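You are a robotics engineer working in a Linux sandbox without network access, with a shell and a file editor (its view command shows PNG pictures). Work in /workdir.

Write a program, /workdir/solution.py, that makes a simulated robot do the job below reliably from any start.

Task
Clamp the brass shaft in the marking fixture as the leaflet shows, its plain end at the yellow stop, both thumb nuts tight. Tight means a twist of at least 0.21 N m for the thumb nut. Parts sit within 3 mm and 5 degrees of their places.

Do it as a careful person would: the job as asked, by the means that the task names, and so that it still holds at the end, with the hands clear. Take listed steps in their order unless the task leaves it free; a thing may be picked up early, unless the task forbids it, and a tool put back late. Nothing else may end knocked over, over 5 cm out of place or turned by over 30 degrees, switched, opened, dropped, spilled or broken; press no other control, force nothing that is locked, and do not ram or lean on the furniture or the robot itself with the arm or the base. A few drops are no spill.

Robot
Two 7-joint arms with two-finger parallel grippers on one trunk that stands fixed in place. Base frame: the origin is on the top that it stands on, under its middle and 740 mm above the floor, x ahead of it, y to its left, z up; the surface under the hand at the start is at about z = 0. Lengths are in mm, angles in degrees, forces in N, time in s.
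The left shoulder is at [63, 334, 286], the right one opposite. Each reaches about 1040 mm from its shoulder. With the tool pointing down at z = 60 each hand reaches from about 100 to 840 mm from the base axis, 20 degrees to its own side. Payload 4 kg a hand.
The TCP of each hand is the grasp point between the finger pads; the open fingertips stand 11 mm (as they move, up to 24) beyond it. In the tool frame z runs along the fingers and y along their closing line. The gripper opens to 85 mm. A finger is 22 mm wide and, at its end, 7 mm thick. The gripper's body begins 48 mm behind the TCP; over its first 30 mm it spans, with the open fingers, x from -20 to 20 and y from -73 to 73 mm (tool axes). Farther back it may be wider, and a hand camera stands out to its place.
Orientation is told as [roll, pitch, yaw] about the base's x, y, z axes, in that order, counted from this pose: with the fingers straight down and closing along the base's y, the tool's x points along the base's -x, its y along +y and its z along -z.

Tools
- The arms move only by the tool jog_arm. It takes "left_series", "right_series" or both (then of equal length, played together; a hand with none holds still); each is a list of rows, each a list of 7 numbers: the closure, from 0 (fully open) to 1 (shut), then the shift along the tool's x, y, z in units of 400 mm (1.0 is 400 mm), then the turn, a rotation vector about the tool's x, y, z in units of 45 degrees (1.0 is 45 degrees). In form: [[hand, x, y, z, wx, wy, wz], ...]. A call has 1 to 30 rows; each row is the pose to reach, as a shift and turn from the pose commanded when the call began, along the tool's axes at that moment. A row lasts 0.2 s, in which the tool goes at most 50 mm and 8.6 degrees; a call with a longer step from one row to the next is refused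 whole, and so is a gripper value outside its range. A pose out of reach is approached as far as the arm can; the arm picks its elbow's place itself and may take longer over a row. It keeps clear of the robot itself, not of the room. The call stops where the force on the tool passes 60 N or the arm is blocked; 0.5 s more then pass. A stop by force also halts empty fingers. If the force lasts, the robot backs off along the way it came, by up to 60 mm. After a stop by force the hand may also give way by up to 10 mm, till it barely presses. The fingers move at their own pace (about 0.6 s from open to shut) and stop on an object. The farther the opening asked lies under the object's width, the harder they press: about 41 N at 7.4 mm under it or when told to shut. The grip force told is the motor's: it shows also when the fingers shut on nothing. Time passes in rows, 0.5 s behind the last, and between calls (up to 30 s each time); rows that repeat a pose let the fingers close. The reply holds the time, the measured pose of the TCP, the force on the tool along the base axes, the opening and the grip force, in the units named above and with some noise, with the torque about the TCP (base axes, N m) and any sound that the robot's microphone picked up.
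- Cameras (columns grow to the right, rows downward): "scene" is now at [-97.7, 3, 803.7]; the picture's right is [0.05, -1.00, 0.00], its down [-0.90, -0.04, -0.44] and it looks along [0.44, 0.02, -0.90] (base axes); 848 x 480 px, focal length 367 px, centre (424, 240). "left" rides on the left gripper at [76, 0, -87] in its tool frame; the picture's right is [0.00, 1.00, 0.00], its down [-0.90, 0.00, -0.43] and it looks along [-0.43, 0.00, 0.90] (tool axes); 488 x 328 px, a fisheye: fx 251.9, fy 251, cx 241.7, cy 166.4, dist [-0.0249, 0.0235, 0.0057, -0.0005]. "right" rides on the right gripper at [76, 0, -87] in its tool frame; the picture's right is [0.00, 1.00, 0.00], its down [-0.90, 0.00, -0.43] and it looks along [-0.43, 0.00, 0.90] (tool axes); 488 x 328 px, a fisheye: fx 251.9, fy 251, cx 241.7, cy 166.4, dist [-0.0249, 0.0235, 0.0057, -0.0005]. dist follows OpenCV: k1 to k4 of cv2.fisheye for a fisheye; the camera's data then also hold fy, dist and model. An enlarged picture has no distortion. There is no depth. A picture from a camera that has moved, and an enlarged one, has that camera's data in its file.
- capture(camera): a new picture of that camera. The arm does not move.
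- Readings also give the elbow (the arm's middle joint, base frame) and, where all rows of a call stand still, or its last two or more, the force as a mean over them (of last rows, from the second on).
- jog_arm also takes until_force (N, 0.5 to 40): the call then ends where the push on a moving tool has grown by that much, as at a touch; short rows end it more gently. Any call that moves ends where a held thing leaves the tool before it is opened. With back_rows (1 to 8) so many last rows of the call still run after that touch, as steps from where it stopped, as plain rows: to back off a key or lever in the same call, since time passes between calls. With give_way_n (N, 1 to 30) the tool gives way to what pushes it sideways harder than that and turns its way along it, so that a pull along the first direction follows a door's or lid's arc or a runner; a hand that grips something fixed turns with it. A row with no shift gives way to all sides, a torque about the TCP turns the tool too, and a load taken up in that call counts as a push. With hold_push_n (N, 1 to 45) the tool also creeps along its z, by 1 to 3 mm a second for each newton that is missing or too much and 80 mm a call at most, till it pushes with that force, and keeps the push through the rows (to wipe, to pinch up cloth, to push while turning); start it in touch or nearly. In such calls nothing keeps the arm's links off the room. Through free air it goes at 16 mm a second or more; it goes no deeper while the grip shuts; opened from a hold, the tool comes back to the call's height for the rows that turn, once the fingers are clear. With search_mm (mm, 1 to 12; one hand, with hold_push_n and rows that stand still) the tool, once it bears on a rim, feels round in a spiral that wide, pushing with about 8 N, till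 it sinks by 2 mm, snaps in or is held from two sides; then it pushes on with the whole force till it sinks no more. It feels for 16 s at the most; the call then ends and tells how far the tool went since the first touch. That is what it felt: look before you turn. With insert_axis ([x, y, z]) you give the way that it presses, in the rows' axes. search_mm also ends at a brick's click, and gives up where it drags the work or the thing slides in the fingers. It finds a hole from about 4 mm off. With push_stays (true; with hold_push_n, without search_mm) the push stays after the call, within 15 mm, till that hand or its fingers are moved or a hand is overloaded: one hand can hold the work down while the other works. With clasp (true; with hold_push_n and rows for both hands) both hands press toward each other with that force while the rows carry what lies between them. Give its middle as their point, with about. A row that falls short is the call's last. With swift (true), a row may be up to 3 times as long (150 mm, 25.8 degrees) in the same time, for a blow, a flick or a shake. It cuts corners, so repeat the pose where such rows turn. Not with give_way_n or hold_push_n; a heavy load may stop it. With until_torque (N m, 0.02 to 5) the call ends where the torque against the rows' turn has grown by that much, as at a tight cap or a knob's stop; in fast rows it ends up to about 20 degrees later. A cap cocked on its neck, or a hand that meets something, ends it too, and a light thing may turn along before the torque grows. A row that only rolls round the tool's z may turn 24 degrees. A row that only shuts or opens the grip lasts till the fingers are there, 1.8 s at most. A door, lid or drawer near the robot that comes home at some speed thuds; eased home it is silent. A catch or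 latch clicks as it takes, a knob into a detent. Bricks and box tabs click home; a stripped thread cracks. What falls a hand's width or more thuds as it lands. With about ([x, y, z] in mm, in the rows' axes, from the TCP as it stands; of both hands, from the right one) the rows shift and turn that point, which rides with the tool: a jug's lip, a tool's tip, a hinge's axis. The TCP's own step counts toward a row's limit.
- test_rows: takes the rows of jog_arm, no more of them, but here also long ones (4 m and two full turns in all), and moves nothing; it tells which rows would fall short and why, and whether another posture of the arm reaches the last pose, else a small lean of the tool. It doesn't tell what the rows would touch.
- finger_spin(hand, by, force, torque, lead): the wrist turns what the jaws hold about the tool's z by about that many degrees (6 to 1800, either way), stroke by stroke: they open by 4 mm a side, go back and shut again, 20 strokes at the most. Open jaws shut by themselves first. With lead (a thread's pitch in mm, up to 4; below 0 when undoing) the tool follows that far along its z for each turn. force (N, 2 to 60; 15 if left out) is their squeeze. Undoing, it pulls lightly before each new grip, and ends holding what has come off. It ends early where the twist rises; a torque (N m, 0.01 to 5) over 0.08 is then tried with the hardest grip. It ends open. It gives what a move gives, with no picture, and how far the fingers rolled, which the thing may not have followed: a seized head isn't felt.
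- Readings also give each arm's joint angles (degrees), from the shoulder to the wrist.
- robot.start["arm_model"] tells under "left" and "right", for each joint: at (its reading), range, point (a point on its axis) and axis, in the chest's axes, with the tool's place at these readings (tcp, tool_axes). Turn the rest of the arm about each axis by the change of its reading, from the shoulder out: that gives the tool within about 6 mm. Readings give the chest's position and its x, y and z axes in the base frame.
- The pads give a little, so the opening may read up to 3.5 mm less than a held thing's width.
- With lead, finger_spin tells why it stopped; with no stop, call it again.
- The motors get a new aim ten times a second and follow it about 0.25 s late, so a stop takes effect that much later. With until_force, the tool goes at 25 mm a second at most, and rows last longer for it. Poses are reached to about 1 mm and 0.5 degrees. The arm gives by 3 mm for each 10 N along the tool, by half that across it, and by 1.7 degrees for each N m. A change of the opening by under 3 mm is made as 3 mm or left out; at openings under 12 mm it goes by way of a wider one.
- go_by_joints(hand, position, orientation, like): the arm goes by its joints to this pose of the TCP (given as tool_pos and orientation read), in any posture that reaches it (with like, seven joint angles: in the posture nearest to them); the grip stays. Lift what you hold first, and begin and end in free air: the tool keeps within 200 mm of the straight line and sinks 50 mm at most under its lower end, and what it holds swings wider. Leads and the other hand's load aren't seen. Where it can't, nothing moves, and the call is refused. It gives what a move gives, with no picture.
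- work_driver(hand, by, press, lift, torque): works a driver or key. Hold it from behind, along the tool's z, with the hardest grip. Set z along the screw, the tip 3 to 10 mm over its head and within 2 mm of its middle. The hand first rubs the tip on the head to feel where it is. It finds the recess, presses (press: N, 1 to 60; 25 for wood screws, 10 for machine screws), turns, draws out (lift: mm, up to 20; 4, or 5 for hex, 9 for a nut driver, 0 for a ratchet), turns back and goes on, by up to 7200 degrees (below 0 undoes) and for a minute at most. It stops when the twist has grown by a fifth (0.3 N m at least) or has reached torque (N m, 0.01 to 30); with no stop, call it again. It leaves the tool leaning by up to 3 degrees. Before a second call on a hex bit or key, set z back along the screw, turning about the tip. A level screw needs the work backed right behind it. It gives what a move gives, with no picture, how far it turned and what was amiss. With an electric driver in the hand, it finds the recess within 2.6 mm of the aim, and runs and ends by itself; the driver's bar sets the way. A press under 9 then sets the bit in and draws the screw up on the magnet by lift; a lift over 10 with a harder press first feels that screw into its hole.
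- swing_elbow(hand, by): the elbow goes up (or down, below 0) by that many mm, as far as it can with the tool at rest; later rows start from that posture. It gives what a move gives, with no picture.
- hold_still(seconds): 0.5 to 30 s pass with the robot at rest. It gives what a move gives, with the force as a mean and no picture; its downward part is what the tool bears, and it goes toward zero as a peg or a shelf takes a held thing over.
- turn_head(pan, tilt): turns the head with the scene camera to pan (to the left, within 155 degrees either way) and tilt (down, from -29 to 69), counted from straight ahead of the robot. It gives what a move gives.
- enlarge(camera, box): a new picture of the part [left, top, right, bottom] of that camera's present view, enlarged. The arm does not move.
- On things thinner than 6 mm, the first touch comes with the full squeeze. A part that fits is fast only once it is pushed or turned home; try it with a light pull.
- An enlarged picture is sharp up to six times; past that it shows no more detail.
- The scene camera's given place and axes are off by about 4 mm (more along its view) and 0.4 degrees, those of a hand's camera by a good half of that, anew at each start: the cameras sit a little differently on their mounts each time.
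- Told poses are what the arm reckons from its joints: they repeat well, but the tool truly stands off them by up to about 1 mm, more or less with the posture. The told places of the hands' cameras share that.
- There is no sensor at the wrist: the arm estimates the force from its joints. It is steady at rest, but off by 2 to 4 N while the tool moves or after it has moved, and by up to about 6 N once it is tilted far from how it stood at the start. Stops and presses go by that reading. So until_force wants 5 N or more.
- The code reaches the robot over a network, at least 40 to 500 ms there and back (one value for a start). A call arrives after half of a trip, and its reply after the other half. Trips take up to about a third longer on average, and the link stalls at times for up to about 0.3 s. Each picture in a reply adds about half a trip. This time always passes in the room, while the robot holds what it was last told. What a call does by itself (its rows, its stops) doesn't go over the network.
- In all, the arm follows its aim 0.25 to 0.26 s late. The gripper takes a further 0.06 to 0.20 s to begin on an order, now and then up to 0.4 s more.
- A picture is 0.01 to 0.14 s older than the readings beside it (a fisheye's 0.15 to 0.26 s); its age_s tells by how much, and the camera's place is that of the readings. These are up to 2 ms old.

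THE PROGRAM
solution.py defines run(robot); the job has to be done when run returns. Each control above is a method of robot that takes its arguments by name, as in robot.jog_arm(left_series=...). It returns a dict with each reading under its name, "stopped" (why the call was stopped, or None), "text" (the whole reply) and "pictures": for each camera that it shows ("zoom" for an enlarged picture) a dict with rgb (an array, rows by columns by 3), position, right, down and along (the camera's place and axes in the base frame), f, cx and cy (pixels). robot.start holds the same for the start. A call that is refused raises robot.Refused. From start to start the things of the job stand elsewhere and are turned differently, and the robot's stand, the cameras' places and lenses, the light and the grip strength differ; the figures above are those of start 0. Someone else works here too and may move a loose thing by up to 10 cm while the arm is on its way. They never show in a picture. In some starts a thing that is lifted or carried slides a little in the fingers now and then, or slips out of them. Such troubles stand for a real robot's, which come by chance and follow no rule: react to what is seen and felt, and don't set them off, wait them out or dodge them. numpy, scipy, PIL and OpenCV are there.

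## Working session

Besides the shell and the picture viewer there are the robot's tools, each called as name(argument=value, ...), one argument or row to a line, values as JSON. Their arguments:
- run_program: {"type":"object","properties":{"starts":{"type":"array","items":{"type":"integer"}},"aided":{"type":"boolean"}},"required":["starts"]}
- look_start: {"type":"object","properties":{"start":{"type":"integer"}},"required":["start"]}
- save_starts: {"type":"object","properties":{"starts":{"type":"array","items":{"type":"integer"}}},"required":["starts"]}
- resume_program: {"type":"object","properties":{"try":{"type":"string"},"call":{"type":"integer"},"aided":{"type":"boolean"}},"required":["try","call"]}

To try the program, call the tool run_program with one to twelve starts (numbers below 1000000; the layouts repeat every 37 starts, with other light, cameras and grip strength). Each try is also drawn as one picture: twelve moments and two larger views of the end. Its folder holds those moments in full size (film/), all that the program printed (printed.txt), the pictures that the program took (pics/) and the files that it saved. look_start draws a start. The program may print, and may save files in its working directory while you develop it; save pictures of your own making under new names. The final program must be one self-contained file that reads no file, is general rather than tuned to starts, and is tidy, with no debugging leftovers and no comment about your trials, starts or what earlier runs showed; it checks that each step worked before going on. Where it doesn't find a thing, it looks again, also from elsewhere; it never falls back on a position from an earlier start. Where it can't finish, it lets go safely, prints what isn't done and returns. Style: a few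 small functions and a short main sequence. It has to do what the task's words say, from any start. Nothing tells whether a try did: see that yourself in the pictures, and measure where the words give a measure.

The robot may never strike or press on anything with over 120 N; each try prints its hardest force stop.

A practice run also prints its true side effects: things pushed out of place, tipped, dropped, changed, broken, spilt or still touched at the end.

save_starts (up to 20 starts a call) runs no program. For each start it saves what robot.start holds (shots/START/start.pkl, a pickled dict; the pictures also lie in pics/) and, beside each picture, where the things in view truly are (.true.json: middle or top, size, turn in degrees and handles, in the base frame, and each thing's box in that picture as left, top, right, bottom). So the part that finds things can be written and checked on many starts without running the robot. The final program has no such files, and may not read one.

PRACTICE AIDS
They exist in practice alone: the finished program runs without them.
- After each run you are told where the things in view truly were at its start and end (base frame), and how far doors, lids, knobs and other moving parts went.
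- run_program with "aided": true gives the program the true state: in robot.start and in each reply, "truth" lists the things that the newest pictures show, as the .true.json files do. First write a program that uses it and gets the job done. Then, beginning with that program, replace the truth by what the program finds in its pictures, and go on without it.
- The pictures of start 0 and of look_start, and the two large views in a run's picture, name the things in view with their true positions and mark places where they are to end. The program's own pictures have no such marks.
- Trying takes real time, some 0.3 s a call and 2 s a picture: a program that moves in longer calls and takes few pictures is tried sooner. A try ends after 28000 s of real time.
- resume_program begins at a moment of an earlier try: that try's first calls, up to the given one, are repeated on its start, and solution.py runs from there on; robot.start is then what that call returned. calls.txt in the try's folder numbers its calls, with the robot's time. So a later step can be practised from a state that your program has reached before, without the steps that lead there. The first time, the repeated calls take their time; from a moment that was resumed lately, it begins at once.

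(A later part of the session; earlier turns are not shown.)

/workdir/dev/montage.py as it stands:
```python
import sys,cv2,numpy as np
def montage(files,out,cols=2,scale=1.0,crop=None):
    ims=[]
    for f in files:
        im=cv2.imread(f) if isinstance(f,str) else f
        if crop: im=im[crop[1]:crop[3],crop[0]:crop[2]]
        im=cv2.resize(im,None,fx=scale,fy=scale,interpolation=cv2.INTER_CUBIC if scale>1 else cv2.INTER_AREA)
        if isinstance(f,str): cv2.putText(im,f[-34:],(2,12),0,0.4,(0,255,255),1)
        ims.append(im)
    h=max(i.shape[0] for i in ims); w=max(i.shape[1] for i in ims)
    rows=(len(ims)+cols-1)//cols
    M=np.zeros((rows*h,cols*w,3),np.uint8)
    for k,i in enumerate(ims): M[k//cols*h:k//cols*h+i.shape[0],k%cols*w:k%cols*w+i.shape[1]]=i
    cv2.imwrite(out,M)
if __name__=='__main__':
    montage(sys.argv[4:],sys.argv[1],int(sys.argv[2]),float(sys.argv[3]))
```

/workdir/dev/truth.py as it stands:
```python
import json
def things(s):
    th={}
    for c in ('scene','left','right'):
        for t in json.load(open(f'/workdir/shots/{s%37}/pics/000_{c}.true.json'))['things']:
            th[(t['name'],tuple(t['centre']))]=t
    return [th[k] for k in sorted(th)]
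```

```bash
cd /workdir && cat src/i_look.py src/j_work.py src/z_main.py dev/debug.py dev/rp.py dev/lg dev/build.sh dev/plan1.py dev/hold1.py
```

```text
# ---------------------------------------------------------------- moving about and looking

AREA = np.array([[-110, -740], [620, 700]])       # the part of the table that is searched


class Scout:
    """Parks the arms, finds the bench, and moves one arm at a time over it. held is the move whose part is in a hand."""

    def __init__(self, robot):
        self.robot, self.arms, self.held = robot, (Arm(robot, "left"), Arm(robot, "right")), None
        for arm in self.arms:
            arm.lift(max(0, arm.parking[2, 3] - arm.T[2, 3]), 44)
            arm.raise_elbow()
        for arm in sorted(self.arms, key=lambda arm: -abs(arm.T[1, 3])):
            arm.go(arm.arc(arm.polar(arm.T, arm.q), arm.polar(arm.parking, np.zeros(7))))
            arm.raise_elbow()
            self.gauge(arm)
        robot.turn_head(pan=0, tilt=69)
        self.bench = Bench(self.overview())
        self.planner = Planner(self.bench, self.arms)

    def travel(self, arm, goal):
        for other in self.arms:
            if other is not arm:
                self.park(other)
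        if dist(arm.T[:2, 3], goal[:2, 3]) < 6 and turns(arm.T, goal) < 8:
            arm.go(line(arm.T, goal))
        else:
            arm.go(self.planner.route(arm, goal, self.held))
            arm.raise_elbow()

    def park(self, arm):
        if stride(arm.T, arm.parking) > 0.5:
            arm.go(self.planner.route(arm, arm.parking, None))
            arm.raise_elbow()
            arm.set_opening(85)

    def in_the_way(self):
        return [(TRUNK, np.eye(4))] + [thing for arm in self.arms for thing in arm.in_the_way()]

    def look(self, arm, point, radius):
        arm.rest()
        return View(arm.picture(point, radius), self.in_the_way(), arm.mount)

    def overview(self):
        """The whole area from the head's camera, joined from six enlarged pictures."""
        view = View(self.robot.capture(camera="scene")["pictures"]["scene"], [])
        whole = np.array(view.rgb.shape[1::-1])
        corners = np.clip(view.project(list(itertools.product(*AREA.T, [0]))), 0, whole)
        low, high = corners.min(axis=0), corners.max(axis=0)
        size = whole * ((high - low + [16, 8]) / (whole * [3, 2])).max()
        tiles = itertools.product(*map(np.linspace, low, high - size, (3, 2)))
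        boxes = [np.r_[corner, corner + size].round().astype(int).tolist() for corner in tiles]
        return from_above([self.robot.enlarge(camera="scene", box=box)["pictures"]["zoom"] for box in boxes], self.in_the_way(), *AREA)

    def gauge(self, arm):
        """Finds how the hand's camera sits on its mount, from where it shows the finger pads."""
        for opening in (70, 60, 50):
            arm.set_opening(opening)
            view, shape = View(arm.picture(arm.T[:3, 3], opening / 2 + 25), []), pad_shape(arm.width)
            T = best_fit(view, shape, arm.T, [range(-6, 7, 2)] * 2 + [[0]] * 4, [3, 3, 3, 0.1, 0.1, 0.1], (2, 1.5, 1, 0.5), arm.T)
            if agreement(view, shape, T) > 0.5:
                arm.mount = inv(view.T) @ arm.T @ inv(T) @ view.T
                return arm.set_opening(85)
        raise Trouble(f"the {arm.side} hand's camera could not be gauged")

    def measure_plate(self):
        for arm, tool in itertools.islice(self.planner.viewpoints(self.arms, self.bench.plate[:3, 3], 240), 3):
            self.travel(arm, tool)
            if self.bench.follow_plate(self.look(arm, self.bench.plate[:3, 3], 130), 9):
                return
        raise Trouble("the plate could not be made out")

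    def survey(self):
        """Looks from the head, then from the parked hands, then from closer by, until every part is found."""
        for arm in self.arms:
            self.park(arm)
        view = self.overview()
        view.T = self.bench.plate @ inv(fit([view], BOTH, self.bench.plate, [10, 10, 8, 0.4, 0.4, 1], (10, 8, 6, 4, 3, 2, 1, 1))) @ view.T
        self.bench.leaflet = find_leaflet(view, self.bench.plate, self.bench.mat)
        self.bench.spot(view, self.bench.lacking())
        for arm in self.arms:
            self.bench.spot(self.look(arm, apply(arm.T @ CAMERA, [0, -70, 400]), 220), KINDS)
        places = [np.array([x, y, 0]) for y in (-500, -250, 0, 250, 500) for x in (170, 400)]
        for _ in range(2 * len(places)):
            doubtful = [p.middle for p in self.bench.loose() if p.score < SURE and p.view.grain(p.middle) > 0.5]
            if not self.bench.lacking() or not doubtful + places:
                break
            point, away, radius = (doubtful[0], 230, 80) if doubtful else (places.pop(), 380, 200)
            for arm, tool in itertools.islice(self.planner.viewpoints(self.arms, point, away), 1):
                self.travel(arm, tool)
                self.bench.spot(self.look(arm, point, radius), self.bench.lacking())


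# ---------------------------------------------------------------- taking and putting

HIGH, LOW = 110, 45         # heights over a grip from which the part is looked at
PITCH, TORQUE = 1.25, 0.3


class Fitter(Scout):
    """Takes the parts and puts them in their places."""

    def approach(self, kind, seat):
        """Plans and looks by turns, from ever closer, until the hand is just over the part; gives the move."""
        for _ in range(12):
            if kind in self.bench.lacking(LIKELY):
                self.survey()
            move = self.planner.next_move(kind, seat)
            arm, part, tool = move.arm, move.part, move.start @ move.grasp
            over = dist(arm.T[:2, 3], tool[:2, 3]) < 25 and dist(part.view.T[:3, 3], apply(arm.T, CAMERA[:3, 3])) < 10
            if over and stride(arm.T, raised(tool, LOW)) < 0.3 + turns(arm.T, tool) / 7.5 < 1.6:
                return move
            if not over:
                self.travel(arm, raised(tool, HIGH))
                arm.set_opening(85)
                self.bench.spot(self.look(arm, part.middle, 120), KINDS)
            else:
                self.travel(arm, raised(tool, max(LOW, arm.T[2, 3] - tool[2, 3])))
                arm.set_opening(self.planner.opening(move, move.start))
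                arm.go(line(arm.T, raised(tool, LOW)))
                self.bench.spot(self.look(arm, part.middle, part.kind.shape.size + 20), [part.kind])
        raise Trouble(f"the {kind.name} could not be made out")

    def take(self, move):
        arm, tool, name = move.arm, move.start @ move.grasp, move.part.kind.name
        arm.set_opening(self.planner.opening(move, move.start))
        arm.settle(raised(tool, LOW))
        if arm.lower(tool[2, 3]) > 3:
            raise Trouble(f"the fingers met something on their way to the {name}")
        arm.set_opening(move.width - 8)
        if not self.grips(move):
            arm.set_opening(self.planner.opening(move, move.start))
            raise Trouble(f"the fingers did not close squarely on the {name}")
        self.held = move._replace(grasp=inv(move.start) @ arm.T)
        arm.lift(LOW)
        self.check_hold()

    @staticmethod
    def grips(move):
        return -4.5 < move.arm.width - move.width < 2

    def check_hold(self):
        """Measures how the part sits in the fingers, and the plate if it is below; then plans the rest of the move again."""
        move = self.held
        arm, part, kind = move.arm, move.part, move.part.kind
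        part.T = arm.T @ inv(move.grasp)
        view = self.look(arm, part.middle - 12 * Z, kind.shape.size + 35)
        view.things = view.robot + self.bench.fixed()
        slips = [(0, -3, 3), [0], (0, -3, 3, 7), [0], (0, -9, 9), [0]]
        part.T = best_fit(view, kind.shape, part.T, slips, [2, 0.6, 3, 0.4, 5, 0.6], (2.5, 2, 1, 0.5), arm.T)
        if agreement(view, kind.shape, part.T) < 0.35 or not self.grips(move):
            raise Trouble(f"the {kind.name} is not in the fingers as it was taken")
        if dist(part.middle[:2], self.bench.plate[:2, 3]) < 100:
            self.bench.follow_plate(view)
        self.held = move = move._replace(grasp=inv(part.T) @ arm.T)
        if move.seat is not None:
            self.held = self.planner.to_seat(part, move.seat, held=move) or self.planner.aside(part, move)
        if not self.held:
            self.held = move
            raise Trouble(f"the {kind.name} has shifted too far in the fingers")

    def put(self):
        """Brings the held part over its seat, looking as it nears, and lets it in; one that has no seat is set down."""
        for _ in range(7):
            move = self.held
            if move.seat is None:
                return self.set_down()
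            arm, over = move.arm, raised(move.goal @ move.grasp, move.part.kind.entry + 4)
            if stride(arm.T, over) > 0.09 and (dist(arm.T[:3, 3], over[:3, 3]) > 3 or turns(arm.T, over) > 3):
                self.travel(arm, raised(over, 30 * (dist(arm.T[:2, 3], over[:2, 3]) > 10)))
            else:
                arm.settle(over)
                if self.insert(move):
                    return self.release(move)
                arm.go(line(arm.T, over, 10))
            self.check_hold()
        raise Trouble(f"the {move.part.kind.name} did not go down to its place")

    def insert(self, move):
        """Lowers the part into its seat; gives whether it got there."""
        arm, kind, height = move.arm, move.part.kind, (move.goal @ move.grasp)[2, 3]
        if kind is NUT:
            arm.lower(height + kind.entry - 3, 6, 2)
            return self.tighten(move)
        return arm.lower(height - 1, 8, 3) < 3

    def tighten(self, move):
        arm = move.arm
        for _ in range(8):
            reply = arm.note(self.robot.finger_spin(hand=arm.side, by=1800, lead=PITCH, torque=TORQUE))
            if reply["stopped"]:
                break
        arm.opening = round(arm.width)
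        return True

    def set_down(self):
        move = self.held
        tool = move.goal @ move.grasp
        self.travel(move.arm, raised(tool, 30))
        self.check_hold()
        move = self.held
        tool = move.goal @ move.grasp
        self.travel(move.arm, raised(tool, 15))
        move.arm.lower(tool[2, 3] - 1.5, 6, 3)
        self.release(move)

    def release(self, move):
        """Lets go and looks at the part; it counts as seated if it lies as its seat asks."""
        arm, part = move.arm, move.part
        arm.set_opening(self.planner.opening(move, move.goal))
        self.held, part.T = None, move.goal
        arm.lift(70)
        part.view = view = self.look(arm, part.middle, part.kind.shape.size + 35)
        if move.seat is not None:
            self.bench.follow_plate(view)
        self.bench.spot(view, [])
        if move.seat is not None and part in self.bench.parts and part.kind.misfit(part.T, self.bench.plate @ move.seat) < 0.8:
            part.seat, part.T = move.seat, self.bench.plate @ move.seat

    def recover(self):
        """After a failed step: sets down what is held, forgets where it was and lifts the hands clear."""
        move, self.held = self.held, None
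        for arm in self.arms:
            arm.rest()
            arm.jog(line(arm.T, raised(arm.T, max(0, 150 - arm.T[2, 3])), 15))
        if move:
            if move.arm.width > move.arm.opening + 2:
                self.held = self.planner.aside(move.part, move)
                if self.held:
                    with contextlib.suppress(Trouble):
                        self.travel(move.arm, raised(self.held.goal @ self.held.grasp, LOW))
                self.held = None
                move.arm.lower(10, 6)
                move.arm.set_opening(min(85, move.width + 16))
                move.arm.jog(line(move.arm.T, raised(move.arm.T, HIGH), 15))
            self.bench.parts = [part for part in self.bench.parts if part is not move.part]


# ---------------------------------------------------------------- the job

def fill(fitter, kind, seat, refused):
    """Fills one seat, with a somewhat different plan after each failure."""
    for attempt in range(7):
        try:
            fitter.take(fitter.approach(kind, seat))
            fitter.put()
        except (Trouble, refused) as trouble:
            print(f"Trying again: {trouble}.")
            fitter.recover()
            fitter.planner.whim = np.random.default_rng(attempt).normal(0, 2, (3, 3))
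        if fitter.bench.filled(seat):
            fitter.planner.whim = np.zeros((3, 3))
            return
    raise Trouble(f"the {kind.name} could not be put in its place")


def run(robot):
    fitter = Fitter(robot)
    fitter.measure_plate()
    fitter.survey()
    for kind in KINDS:
        for seat in kind.seats:
            fill(fitter, kind, seat, robot.Refused)
    for arm in fitter.arms:
        fitter.park(arm)
# ---- development wrapper (not part of the final program)
import pickle, time, traceback, builtins, os
np.set_printoptions(suppress=True, linewidth=200, precision=1)
LOG=open('log.txt','a'); STATE={'n':0,'t0':time.time(),'clock':0,'calls':0}; VIEWS=[]
def say(*a):
    LOG.write(f"[{STATE['clock']:.0f}s c{STATE['calls']}] "+' '.join(str(x) for x in a)+'\n'); LOG.flush()
def p6(T): return '('+' '.join(f'{v:.1f}' for v in T[:3,3])+' | '+' '.join(f'{v:.1f}' for v in turn_of(T))+')'
def pp(p): return f"{p.kind.name.split()[-1]}({' '.join(f'{v:.1f}' for v in p.middle)} T{angle(p.T[:3,2],Z):.0f} s{p.score:.2f})"
def draw(view,items,name):
    im=np.ascontiguousarray((view.rgb[:,:,::-1]*255).astype(np.uint8)); keep=view.things
    for sh,T in items:
        view.things=view.robot+[t for t in keep if t[0] is not sh]
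        _,u,_,w=view.expect(sh,T)
        for p,ww in list(zip(u,w))[::2]: cv2.circle(im,tuple(np.round(p*8).astype(int)),6,(255,0,255) if ww==w.max() else (255,255,0),-1,cv2.LINE_AA,3)
    view.things=keep; STATE['n']+=1; name=f"v{STATE['n']:03d}_{name}"; cv2.putText(im,name,(3,14),0,.5,(0,255,255),1); cv2.imwrite(name+'.jpg',im,[1,90]); return name
def wrap(cls,name,before=None,after=None):
    f=getattr(cls,name)
    def g(self,*a,**k):
        b=before(self,*a,**k) if before else None
        r=f(self,*a,**k)
        if after: after(self,r,b,*a,**k)
        return r
    setattr(cls,name,g)
def dump_view(v): return dict(rgb=(v.rgb*255+.5).astype(np.uint8),f=v.f,centre=v.centre,told=v.told,T=v.T)
def dump_bench(B): return dict(plate=B.plate,mat=B.mat,leaflet=B.leaflet,parts=[(KINDS.index(p.kind),p.T,p.score,p.seat) for p in B.parts])
def record(name,view,**k):
    J=STATE['job']; pickle.dump(dict(view=dump_view(view),arms=[(a.q,a.T,a.width) for a in J.arms],truth=STATE.get('truth'),**k),open(name+'.pkl','wb'))
def after_spot(B,r,b,view,kinds):
    n=draw(view,[p.thing for p in B.parts],'spot'); record(n,view,before=b,after=dump_bench(B),kinds=[KINDS.index(k) for k in kinds])
    say(n,' '.join(pp(p) for p in B.parts if p.view is view),'lack',[k.name for k in B.lacking()])
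wrap(Bench,'spot',lambda B,*a:dump_bench(B),after_spot)
def after_look(J,v,b,*a): STATE['view']=v
wrap(Scout,'look',None,after_look)
wrap(Scout,'overview',lambda J:STATE.update(job=J))
wrap(Scout,'gauge',None,lambda J,r,b,arm:say('cal',arm.side,'mount',p6(arm.mount)))
wrap(Scout,'measure_plate',None,lambda J,r,b:say('plate',p6(J.bench.plate)))
def tr(p):
    T=[t for t in STATE.get('truth') or [] if p.kind.name.split()[-1] in t['name']]
    t=min(T,key=lambda t:dist(t['centre'],p.middle)) if T else None
    return f"TRUE{np.array(t['centre'])-p.middle}T{t['tilt']}" if t else ''
def pm(m): return f"{pp(m.part)} {'seat' if m.seat is not None else 'ASIDE'} {m.arm.side} w{m.width} c{m.cost:.1f} L{angle((m.start@m.grasp)[:3,2],-Z):.0f}/{angle((m.goal@m.grasp)[:3,2],-Z):.0f}"
wrap(Planner,'next_move',None,lambda P,m,b,*a:say('plan',pm(m),tr(m.part)))
_ch=Fitter.check_hold
def check_hold(J,*a):
    m=J.held; P0=J.bench.plate; before=dump_bench(J.bench)
    try: return _ch(J,*a)
    finally:
        v=STATE['view']; n=draw(v,[m.part.thing,(PLATE,J.bench.plate)],'hold'); record(n,v,before=before,grasp=m.grasp,kind=KINDS.index(m.part.kind),side=m.arm.side,T=m.part.T,width=m.width)
        mid=pose(apply(inv(m.grasp),m.part.kind.shape.middle)); v.things=v.robot+J.bench.fixed()
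        say(n,'slip',p6(inv(mid)@inv(m.arm.T)@m.part.T@m.grasp@mid),f'a{agreement(v,m.part.kind.shape,m.part.T):.2f} w{m.arm.width}','plate',p6(inv(P0)@J.bench.plate),pm(J.held) if J.held else None,tr(m.part))
Fitter.check_hold=check_hold
wrap(Arm,'lower',lambda A,*a:(0,A.T[:3,3],A.force),lambda A,r,b,s,*a,**k:say('lower',f'left {r:.1f}','moved',A.T[:3,3]-b[1],'dF',A.force-b[2]))
wrap(Arm,'settle',lambda A,g:STATE['calls'],lambda A,r,b,g:say('settle',STATE['calls']-b,(A.T-g)[:3,3],f'{turns(A.T,g):.1f}'))
wrap(Fitter,'take',None,lambda J,r,b,m:say('took w',m.arm.width))
wrap(Fitter,'release',None,lambda J,r,b,m:say('confirm',pp(m.part),'SEATED' if m.part.seat is not None else 'loose',p6(inv(m.goal)@m.part.T),tr(m.part)))
class Spy:
    def __init__(s,robot):
        s.robot=robot; s.start=robot.start; s.Refused=robot.Refused; STATE['truth']=robot.start.get('truth')
        pickle.dump({k:v for k,v in robot.start.items() if k!='pictures'},open('start.pkl','wb'))
    def __getattr__(s,name):
        def call(**k):
            STATE['calls']+=1; r=getattr(s.robot,name)(**k); STATE['clock']=r.get('clock',STATE['clock'])
            if r.get('truth'): STATE['truth']=r['truth']
            extra=[l for l in r['text'].splitlines() if not re.match(r'(clock|left_|right_|chest|head pan)',l)]
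            extra=[l for l in extra if not re.search('joints allow|stops so far|^stopped',l)]
            if name=='finger_spin' or r.get('stopped') and 'as much as was asked' not in r['stopped'] or 'sound' in r['text']: say(name,'stopped:',r.get('stopped'),'|',' '.join(extra)[:400])
            return r
        return call
import re
_run=run
def print(*a): say('PRINT',*a); builtins.print(*a)
def run(robot):
    try: _run(Spy(robot))
    except Exception: say(traceback.format_exc()); builtins.print('CRASH',traceback.format_exc()[-300:])
    say('end real',round(time.time()-STATE['t0']))
"""replay helpers for recorded views"""
from lib import *
from montage import montage
def p6(T): return '('+' '.join(f'{v:.1f}' for v in T[:3,3])+' | '+' '.join(f'{v:.1f}' for v in turn_of(T))+')'
def pp(p): return f"{p.kind.name.split()[-1]}({' '.join(f'{v:.1f}' for v in p.middle)} T{angle(p.T[:3,2],Z):.0f} s{p.score:.2f})"
def rundir(r): return glob.glob(f'/workdir/runs/*{r}')[0] if isinstance(r,str) else glob.glob(f'/workdir/runs/{r:03d}_*')[0]
def rec(r,n):
    d=rundir(r); D=pickle.load(open(glob.glob(f'{d}/v{n:03d}_*.pkl')[0],'rb'))
    class R: start=pickle.load(open(d+'/start.pkl','rb'))
    arms=Arm(R,'left'),Arm(R,'right')
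    for a,(q,T,w) in zip(arms,D['arms']): a.q,a.T,a.width,a.opening=q,T,w,round(w)
    V=D['view']; t=V['told']
    v=View(dict(rgb=V['rgb'],f=V['f'],cx=V['centre'][0]+.5,cy=V['centre'][1]+.5,position=t[:3,3],down=t[:3,1],along=t[:3,2]),[(TRUNK,np.eye(4))]+[t for a in arms for t in a.in_the_way()]); v.T=V['T']
    return D,arms,v
class Far:
    T=pose([0,0,2000])
    def grain(s,p): return 1.0
def bench_of(b):
    B=Bench.__new__(Bench); B.plate,B.mat,B.leaflet=b['plate'],b['mat'],b['leaflet']; B.parts=[]
    for k,T,sc,seat in b['parts']:
        p=Part(KINDS[k],T,sc,Far()); p.seat=None if seat is None else next(s for s in KINDS[k].seats if np.allclose(s,seat)); B.parts.append(p)
    return B
#!/bin/bash
# lg run pattern-from count : a short view of a run's log
grep -v '^ ' /workdir/runs/$1/log.txt | sed -E 's/plate \(0.0 0.0 0.0 \| 0.0 0.0 0.0\) //; s/ lack \[\]//; s/^\[([0-9]+)s c([0-9]+)\]/c\2/; s/-0\.0/0/g; s/ 0\.0/ 0/g; s/  +/ /g' | grep -v ' settle ' | grep -A${3:-20} -m1 -E "$2" | cut -c1-${4:-200}
#!/bin/bash
cd /workdir; cat src/[a-y]_*.py $1 > solution.py; python3 -m py_compile solution.py && wc -l solution.py
from dbg import *
def arms_for(s):
    L=log(s)
    class R: start=L['start']
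    return Arm(R,'left'),Arm(R,'right')
def sim(s,verbose=True):
    B=bench(s); arms=arms_for(s); P=Planner(B,arms); out=[]
    for kind in KINDS:
        for seat in kind.seats:
            for n in range(5):
                t0=time.time()
                try: m=P.next_move(kind,seat)
                except Trouble as e: out.append(f'!!{kind.name}'); break
                lean=[angle((T@m.grasp)[:3,2],-Z) for T in (m.start,m.goal)]
                out.append(f"{m.part.kind.name.split()[-1]}{'' if m.seat is not None else '>aside'}:{m.arm.side[0]}{m.width} c{m.cost:.1f} L{lean[0]:.0f}/{lean[1]:.0f} {time.time()-t0:.1f}s")
                m.part.T,m.part.seat=m.goal,m.seat
                if m.seat is not None: break
            else: out.append('!!LOOP')
    return out
if __name__=='__main__':
    for s in map(int,sys.argv[1:]): print(s,' | '.join(sim(s)),flush=True)
from rp import *
for r in sys.argv[2:]:
  for f in sorted(glob.glob(rundir(r)+'/v*_hold.pkl')):
    n=int(f.split('/v')[-1][:3]); k=KINDS[pickle.load(open(f,'rb'))['kind']]
    if k.name.split()[-1]!=sys.argv[1]: continue
    D,arms,v=rec(r,n); a=arms[D['side']=='right']; B=bench_of(D['before'])
    v.things=v.robot+B.fixed(); T0=a.T@inv(D['grasp'])
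    T=best_fit(v,k.shape,T0,[(0,-3,3),[0],(0,-3,3,7),[0],(0,-9,9),[0]],[2,0.6,3,0.4,5,0.6],(2.5,2,1,0.5),a.T); m=apply(T,k.shape.middle)
    t=min([t for t in D['truth'] if k.name.split()[-1] in t['name']],key=lambda t:dist(t['centre'],m))
    print(r,n,'err in tool',((m-t['centre'])@a.T[:3,:3]).round(1),f"tilt {angle(T[:3,2],Z):.1f}/{t['tilt']} a{agreement(v,k.shape,T):.2f}")
```

View /workdir/start0/pics/000_scene.png

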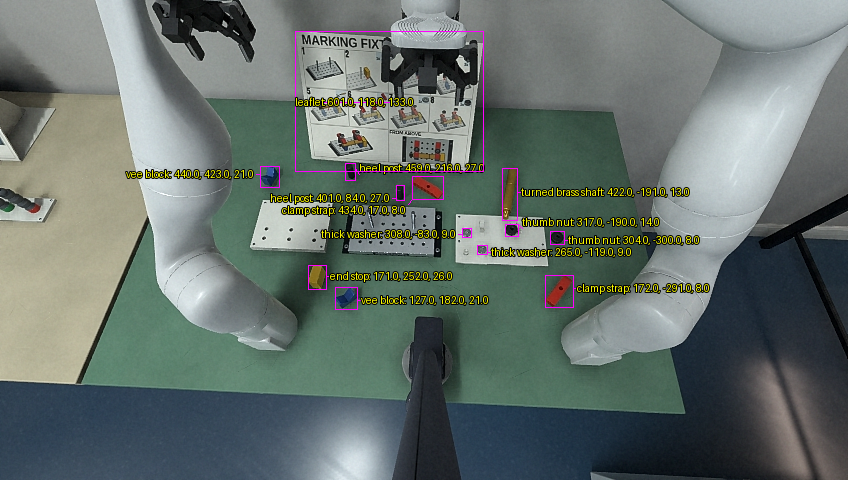

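```bash
cd /workdir && cp -r src old/src_c4 && dev/lg 017_start0 'plan washer' 40 220
```

```text
c576 plan washer(308.5 -83.8 9.7 T0 s0.83) seat right w22 c2.8 L0/0 TRUE[-0.5 0.8 -0.7]T0
c580 v096_spot washer(308.5 -83.8 10.5 T0 s0.85) washer(265.5 -119.9 10.0 T0 s0.75) nut(317.3 -189.4 17.2 T0 s0.68)
c580 plan washer(308.5 -83.8 10.5 T0 s0.85) seat right w22 c2.3 L0/0 TRUE[-0.5 0.8 -1.5]T0
c585 v097_spot washer(308.5 -83.8 9.9 T0 s0.94)
c585 plan washer(308.5 -83.8 9.9 T0 s0.94) seat right w22 c2.4 L0/0 TRUE[-0.5 0.8 -0.9]T0
c591 lower left -0.4 moved [ -0.4 0.3 -45.4] dF [-1. -0.1 0.9]
c593 PRINT Trying again: the fingers did not close squarely on the washer.
c597 plan washer(308.5 -83.8 9.9 T0 s0.94) seat right w22 c5.4 L8/7 TRUE[-0.5 0.8 -0.9]T0
c601 v098_spot washer(307.9 -84.0 10.5 T0 s0.72) washer(264.7 -120.0 9.6 T0 s0.69)
c601 plan washer(307.9 -84.0 10.5 T0 s0.72) seat right w22 c5.0 L8/7 TRUE[ 0.1 1. -1.5]T0
c606 v099_spot washer(307.9 -84.1 9.1 T0 s0.95)
c606 plan washer(307.9 -84.1 9.1 T0 s0.95) seat right w22 c5.7 L0/0 TRUE[ 0.1 1.1 -0.1]T0
c612 lower left -1.4 moved [ 0.1 -0.1 -46.6] dF [0.9 1.4 0.6]
c613 jog_arm stopped: stopped in row 1 (right hand): the held thing left the tool; the commanded pose is now the measured one | 
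c614 PRINT Trying again: the fingers did not close squarely on the washer.
c618 plan washer(307.9 -84.1 9.1 T0 s0.95) seat right w22 c2.9 L0/0 TRUE[-1.9 4.1 -0.1]T0
c622 v100_spot washer(306.1 -80.6 10.5 T0 s0.73) nut(318.0 -187.8 19.8 T0 s0.70) washer(265.1 -119.6 10.4 T0 s0.70)
c622 plan washer(306.1 -80.6 10.5 T0 s0.73) seat right w22 c2.5 L0/0 TRUE[-0.1 0.6 -1.5]T0
c627 v101_spot washer(306.4 -80.8 9.5 T0 s0.93)
c627 plan washer(306.4 -80.8 9.5 T0 s0.93) seat right w22 c2.7 L0/0 TRUE[-0.4 0.8 -0.5]T0
c630 lower left -1.0 moved [ -0.2 0.3 -46.6] dF [-0.3 0. -0.6]
c631 jog_arm stopped: stopped in row 1 (right hand): the held thing left the tool; the commanded pose is now the measured one | 
c632 PRINT Trying again: the fingers did not close squarely on the washer.
c636 plan washer(265.1 -119.6 10.4 T0 s0.70) seat left w22 c2.9 L0/0 TRUE[-0.1 0.6 -1.4]T0
c643 v102_spot washer(304.5 -75.9 11.3 T0 s0.93) washer(265.2 -118.8 9.9 T0 s0.80) nut(316.6 -187.5 18.8 T0 s0.73)
c643 plan washer(304.5 -75.9 11.3 T0 s0.93) seat left w22 c2.7 L0/0 TRUE[ 0.5 -0.1 -2.3]T0
c647 v103_spot washer(304.5 -75.9 9.8 T0 s0.86) washer(265.3 -118.7 10.0 T0 s0.78) nut(317.0 -187.9 17.4 T0 s0.70)
c647 plan washer(304.5 -75.9 9.8 T0 s0.86) seat left w22 c2.9 L0/0 TRUE[ 0.5 -0.1 -0.8]T0
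c652 v104_spot washer(304.9 -75.2 10.2 T0 s0.99)
c652 plan washer(304.9 -75.2 10.2 T0 s0.99) seat left w22 c2.8 L0/0 TRUE[ 0.1 -0.8 -1.2]T0
c658 lower left -0.1 moved [ 0. 0.5 -45.6] dF [-0.1 -0.9 -0.7]
c660 PRINT Trying again: the fingers did not close squarely on the washer.
c664 plan washer(304.9 -75.2 10.2 T0 s0.99) seat left w22 c2.8 L0/0 TRUE[-2.9 0.2 -1.2]T0
c668 v105_spot washer(301.9 -74.9 9.2 T0 s0.87) washer(265.4 -118.6 10.0 T0 s0.77) nut(317.4 -185.8 19.8 T0 s0.75)
c668 plan washer(265.4 -118.6 10.0 T0 s0.77) seat left w22 c2.9 L0/0 TRUE[-0.4 -0.4 -1. ]T0
c672 v106_spot washer(302.1 -74.5 10.6 T0 s0.96) washer(265.4 -118.6 10.1 T0 s0.85) nut(316.8 -187.3 18.9 T0 s0.71)
c672 plan washer(302.1 -74.5 10.6 T0 s0.96) seat left w22 c2.7 L0/0 TRUE[-0.1 -0.5 -1.6]T0
c676 v107_spot washer(302.2 -74.6 10.0 T0 s0.84) washer(265.4 -118.7 9.8 T0 s0.77) nut(317.3 -187.6 17.7 T0 s0.72)
c676 plan washer(302.2 -74.6 10.0 T0 s0.84) seat left w22 c2.8 L0/0 TRUE[-0.2 -0.4 -1. ]T0
c681 v108_spot washer(302.2 -74.1 10.2 T0 s0.99)
c681 plan washer(302.2 -74.1 10.2 T0 s0.99) seat left w22 c2.8 L0/0 TRUE[-0.2 -0.9 -1.2]T0
```

```bash
cd /workdir && ls runs/017_start0 | head -20; ls runs/017_start0/*.jpg | tail -30 | xargs -n1 basename | tr '\n' ' '; cat dev/lib.py dev/dbg.py dev/data.py dev/det2.py
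```

```text
calls.txt
film
film.png
log.txt
pics
printed.txt
solution.py
start.pkl
v001_spot.jpg
v001_spot.pkl
v002_spot.jpg
v002_spot.pkl
v003_spot.jpg
v003_spot.pkl
v004_spot.jpg
v004_spot.pkl
v005_spot.jpg
v005_spot.pkl
v006_hold.jpg
v006_hold.pkl
v093_hold.jpg v094_hold.jpg v095_spot.jpg v096_spot.jpg v097_spot.jpg v098_spot.jpg v099_spot.jpg v100_spot.jpg v101_spot.jpg v102_spot.jpg v103_spot.jpg v104_spot.jpg v105_spot.jpg v106_spot.jpg v107_spot.jpg v108_spot.jpg v109_spot.jpg v110_spot.jpg v111_spot.jpg v112_spot.jpg v113_spot.jpg v114_spot.jpg v115_spot.jpg v116_spot.jpg v117_spot.jpg v118_spot.jpg v119_spot.jpg v120_hold.jpg v121_hold.jpg v122_spot.jpg import glob,json,pickle,sys,time
exec(''.join(open(f).read() for f in sorted(glob.glob('/workdir/src/[a-y]_*.py'))))
np.set_printoptions(suppress=True,linewidth=200)
def draw(view,items,scale=1):
    im=cv2.resize((view.rgb[:,:,::-1]*255).astype(np.uint8),None,fx=scale,fy=scale,interpolation=cv2.INTER_CUBIC)
    for sh,T in items:
        _,u,_,w=view.expect(sh,T)
        for p,ww in zip(u,w): cv2.circle(im,tuple(np.round(((p+.5)*scale-.5)*8).astype(int)),6,(255,0,255) if ww==w.max() else (255,255,0),-1,cv2.LINE_AA,3)
    return im
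def load(f):
    d=json.load(open(f+'.json')); d['rgb']=cv2.imread(f+'.png')[:,:,::-1]; return d
from det2 import *
def bench(s):
    B=Bench.__new__(Bench); B.plate,B.mat,B.leaflet,ps=pickle.load(open(f'/tmp/bench{s}.pkl','rb')); B.parts=[Part(KINDS[k],T,sc) for k,T,sc in ps]; return B
def view(s,i,B):
    L=log(s)
    if i: v=hand_view(L,i)
    else:
        v=scene(s); v.things=[t for a in arms_at(L,0) for t in a.in_the_way()]
        S=Shape(); S.edges=np.vstack([PLATE.edges[::2],TRAYS.edges]); S.corners=PLATE.corners+TRAYS.corners; S.solids=PLATE.solids+TRAYS.solids
        P=fit([v],S,B.plate,[10,10,8,.4,.4,1],(8,6,4,3,2,1,1)); v.T=B.plate@inv(P)@v.T
    B.spot(v,[]); return v
def show(s,i,k,at,r=25):
    B=bench(s); v=view(s,i,B); at=np.array([*at,12.]); f=search(v,k,B.ground,lambda p:dist(p[:,:2],at[:2])<r)
    sc,T=max(f,key=lambda f:f[0]) if f else (0,None)
    u=v.project(at).round().astype(int)*3; h=int(3*(k.shape.size+22)/v.grain(at)); im=draw(v,[(k.shape,T)] if f else [],3)
    c=cv2.resize(im[max(0,u[1]-h):u[1]+h,max(0,u[0]-h):u[0]+h],(380,380))
    t=f'{s}/{i} {k.name[-5:]} {sc:.2f}'+(f' e{agreement(v,k.shape,T)[0]:.2f} %.2f %.2f %.2f T{angle(T[:3,2],Z):.0f}'%tuple(v.filling(k.shape,T,k.colour)) if f else '')
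    cv2.putText(c,t,(3,15),0,.5,(0,255,255),1); return c
from lib import *
from truth import things as truth
from montage import montage
RUNS={int(d.split('start')[1]):d for d in glob.glob('/workdir/runs/01[012]_*')}
def log(s): return pickle.load(open(RUNS[s]+'/log.pkl','rb'))
LOW,HIGH=np.array([-110,-740]),np.array([620,700])
def scene(s): return from_above([v[3] for v in log(s)['views'][:6]],LOW,HIGH)
def bgr(v): return np.ascontiguousarray((v.rgb[:,:,::-1]*255).astype(np.uint8))
def arms_at(L,i):
    class R: start=L['start']
    arms=Arm(R,'left'),Arm(R,'right')
    for a,q,T in zip(arms,*L['views'][i][1:3]): a.q,a.T=q,T
    return arms
def true_plate(T): return pose([round((T[0,3]-5)/50)*50+5,round((T[1,3]-45)/50)*50+45,18])
NAME={'end stop':'end stop','vee block':'vee block','heel post':'heel post','shaft':'turned brass shaft','strap':'clamp strap','washer':'thick washer','thumb nut':'thumb nut'}
def grounder(P):
    def ground(p):
        x,y,_=apply(inv(P),p)
        return 18 if abs(x)<62 and abs(y)<100 else 16 if abs(x-3)<65 and abs(y-245)<88 else 6 if abs(x+10)<65 and abs(y+260)<107 else 0
    return ground
from data import *
def report(B,s):
    tr=truth(s); out=[]
    for k in KINDS:
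        left=[t for t in tr if t['name']==NAME[k.name]]; o=[]
        for p in B.parts:
            if p.kind is not k: continue
            c=apply(p.T,k.shape.middle); t=min(left,key=lambda t:dist(t['centre'],c)); d=dist(t['centre'],c); tilt=angle(p.T[:3,2],Z)
            if d<18:
                left.remove(t); bad=k is not SHAFT and abs(tilt-t['tilt'])>12
                if bad or d>6 or p.score<SURE: o.append(f"{p.score:.2f}"+(f"[{d:.0f}mm]" if d>6 else '')+(f"[T{tilt:.0f}/{t['tilt']}]" if bad else ''))
            else: o.append(f"FALSE{p.score:.2f}{c.round()[:2].astype(int)}")
        o+=[f"MISS{np.int32(t['centre'][:2])}" for t in left]
        if o: out.append(k.name.split()[-1]+' '+' '.join(o))
    return '; '.join(out)
def hand_view(L,i):
    v=View(L['views'][i][3]); arms=arms_at(L,i); v.things=[]
    for a in arms:
        th=a.in_the_way(); v.things+=th if a.side!=L['views'][i][0] else th[:2]+[(sh,v.told@inv(CAMERA)) for sh,_ in th[2:]]
    return v
def survey(s):
    L=log(s); v=scene(s); arms=arms_at(L,0)
    v.things=[(TRUNK,np.eye(4))]+[t for a in arms for t in a.in_the_way()]
    B=Bench(v); TP=true_plate(B.plate)
    S=Shape(); S.edges=np.vstack([PLATE.edges[::2],TRAYS.edges]); S.corners=PLATE.corners+TRAYS.corners; S.solids=PLATE.solids+TRAYS.solids
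    P=fit([v],S,B.plate,[10,10,8,.4,.4,1],(4,3,2,1,1)); v.T=TP@inv(P)@v.T; B.leaflet=find_leaflet(v,TP,B.mat); B.plate=TP
    B.spot(v,KINDS); n=0
    for i in (6,7): B.spot(hand_view(L,i),KINDS)
    for i in (10,8):
        if B.lacking(): B.spot(hand_view(L,i),B.lacking()); n+=1
    v.things=[]
    cv2.imwrite(f'/tmp/det{s}.png',draw(v,B.things()[1:]))
    return B,n
if __name__=='__main__':
  for s in map(int,sys.argv[1:]):
    t0=time.time(); B,n=survey(s); print(s,f'{time.time()-t0:.0f}s +{n}',report(B,s),flush=True)
    pickle.dump((B.plate,B.mat,B.leaflet,[(KINDS.index(p.kind),p.T,p.score) for p in B.parts]),open(f'/tmp/bench{s}.pkl','wb'))
```

```bash
cd /workdir && sed -n '586,596p;608,615p;655,661p' runs/017_start0/calls.txt | cut -c1-260; ls runs/017_start0/pics | tail -5; dev/lg 017_start0 'c681' 60 200 | tail -28
```

```text
586 1043.3 s jog_arm
587 1044.3 s jog_arm
588 1045.4 s jog_arm
589 1046.4 s jog_arm
590 1047.5 s jog_arm
591 1050.3 s jog_arm
592 1051.9 s jog_arm
593 1053.8 s jog_arm
594 1055.1 s hold_still
595 1056.2 s jog_arm
596 1057.5 s hold_still
608 1089.5 s jog_arm
609 1090.5 s jog_arm
610 1091.5 s jog_arm
611 1092.6 s jog_arm
612 1095.5 s jog_arm
613 1097.4 s jog_arm
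614 1098.6 s jog_arm
615 1099.9 s hold_still
655 1188.1 s jog_arm
656 1189.2 s jog_arm
657 1190.2 s jog_arm
658 1193.0 s jog_arm
659 1194.5 s jog_arm
660 1196.3 s jog_arm
661 1197.7 s hold_still
810_zoom.png
813_zoom.json
813_zoom.png
819_zoom.json
819_zoom.png
c713 v113_spot washer(299.0 -73.4 9.1 T0 s0.83) washer(265.1 -118.4 9.8 T0 s0.77) nut(317.0 -187.2 17.6 T0 s0.74)
c713 plan washer(265.1 -118.4 9.8 T0 s0.77) seat left w22 c2.8 L0/0 TRUE[-0.1 -0.6 -0.8]T0
c717 v114_spot washer(299.2 -73.0 10.5 T0 s0.90) washer(265.3 -118.3 10.0 T0 s0.83) nut(316.6 -187.1 18.7 T0 s0.71)
c717 plan washer(299.2 -73.0 10.5 T0 s0.90) seat left w22 c2.6 L0/0 TRUE[-0.2 -0. -1.5]T0
c721 v115_spot washer(299.4 -73.5 9.7 T0 s0.84) washer(265.4 -118.8 9.5 T0 s0.74) nut(317.2 -187.4 17.8 T0 s0.69)
c721 plan washer(299.4 -73.5 9.7 T0 s0.84) seat left w22 c2.8 L0/0 TRUE[-0.4 0.5 -0.7]T0
c726 v116_spot washer(299.4 -73.2 10.0 T0 s0.99)
c726 plan washer(299.4 -73.2 10.0 T0 s0.99) seat left w22 c2.7 L0/0 TRUE[-0.4 0.2 -1. ]T0
c731 lower left 0.5 moved [ 0.2 -0.4 -43.7] dF [-2.3 2.7 -4. ]
c733 PRINT Trying again: the fingers did not close squarely on the washer.
c737 plan washer(299.4 -73.2 10.0 T0 s0.99) seat left w22 c2.8 L0/0 TRUE[-4.4 2.2 -1. ]T0
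c742 v117_spot washer(261.7 -119.3 4.1 T0 s0.90) nut(315.6 -189.7 20.2 T0 s0.76) washer(292.5 -70.5 8.4 T25 s0.72)
c742 plan nut(315.6 -189.7 20.2 T0 s0.76) ASIDE left w28 c1.9 L0/0 TRUE[ 1.4 -0.3 -6.2]T0
c746 v118_spot nut(303.0 -299.8 13.5 T0 s0.78) nut(315.9 -192.4 19.5 T0 s0.68)
c746 plan nut(315.9 -192.4 19.5 T0 s0.68) ASIDE left w28 c2.0 L0/0 TRUE[ 1.1 2.4 -5.5]T0
c751 v119_spot nut(316.2 -192.6 18.1 T0 s0.84)
c751 plan nut(316.2 -192.6 18.1 T0 s0.84) ASIDE left w28 c2.0 L0/0 TRUE[ 0.8 2.6 -4.1]T0
c753 lower left -0.4 moved [ 0. -0.6 -46.7] dF [-0.4 0.3 0.8]
c757 v120_hold slip (-0.5 1.2 1.8 | -0.1 0 0) a0.92 w26.8 nut(314.6 -192.8 60.9 T0 s0.84) ASIDE left w28 c2.0 L0/0 TRUE[ 0.4 1.8 -2.9]T1
c757 took w 26.8
c760 v121_hold slip (0.1 0.6 -0.1 | 0 -0.7 0) a0.81 w26.8 nut(139.6 -100.7 37.1 T1 s0.84) ASIDE left w28 c2.0 L1/1 TRUE[ 1.4 2.7 -3.1]T0
c762 lower left 4.6 moved [ -0.3 -0.5 -11.8] dF [-2.8 -1.3 0.5]
c766 v122_spot nut(138.4 -99.1 8.0 T0 s0.72)
c766 confirm nut(138.4 -99.1 8.0 T0 s0.72) loose (1.6 1.0 0.5 | 0 0 1.6) TRUE[ 1.6 1.1 -0. ]T0
c766 Traceback (most recent call last):
<run_path>.Trouble: the washer could not be put in its place

c766 end real 2118
```

```bash
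cd /workdir && dev/py dev/montage.py /tmp/m.png 3 0.8 runs/017_start0/v097_spot.jpg runs/017_start0/v101_spot.jpg runs/017_start0/v104_spot.jpg runs/017_start0/v120_hold.jpg runs/017_start0/v121_hold.jpg runs/017_start0/v122_spot.jpg
```

```text
(no output)
```

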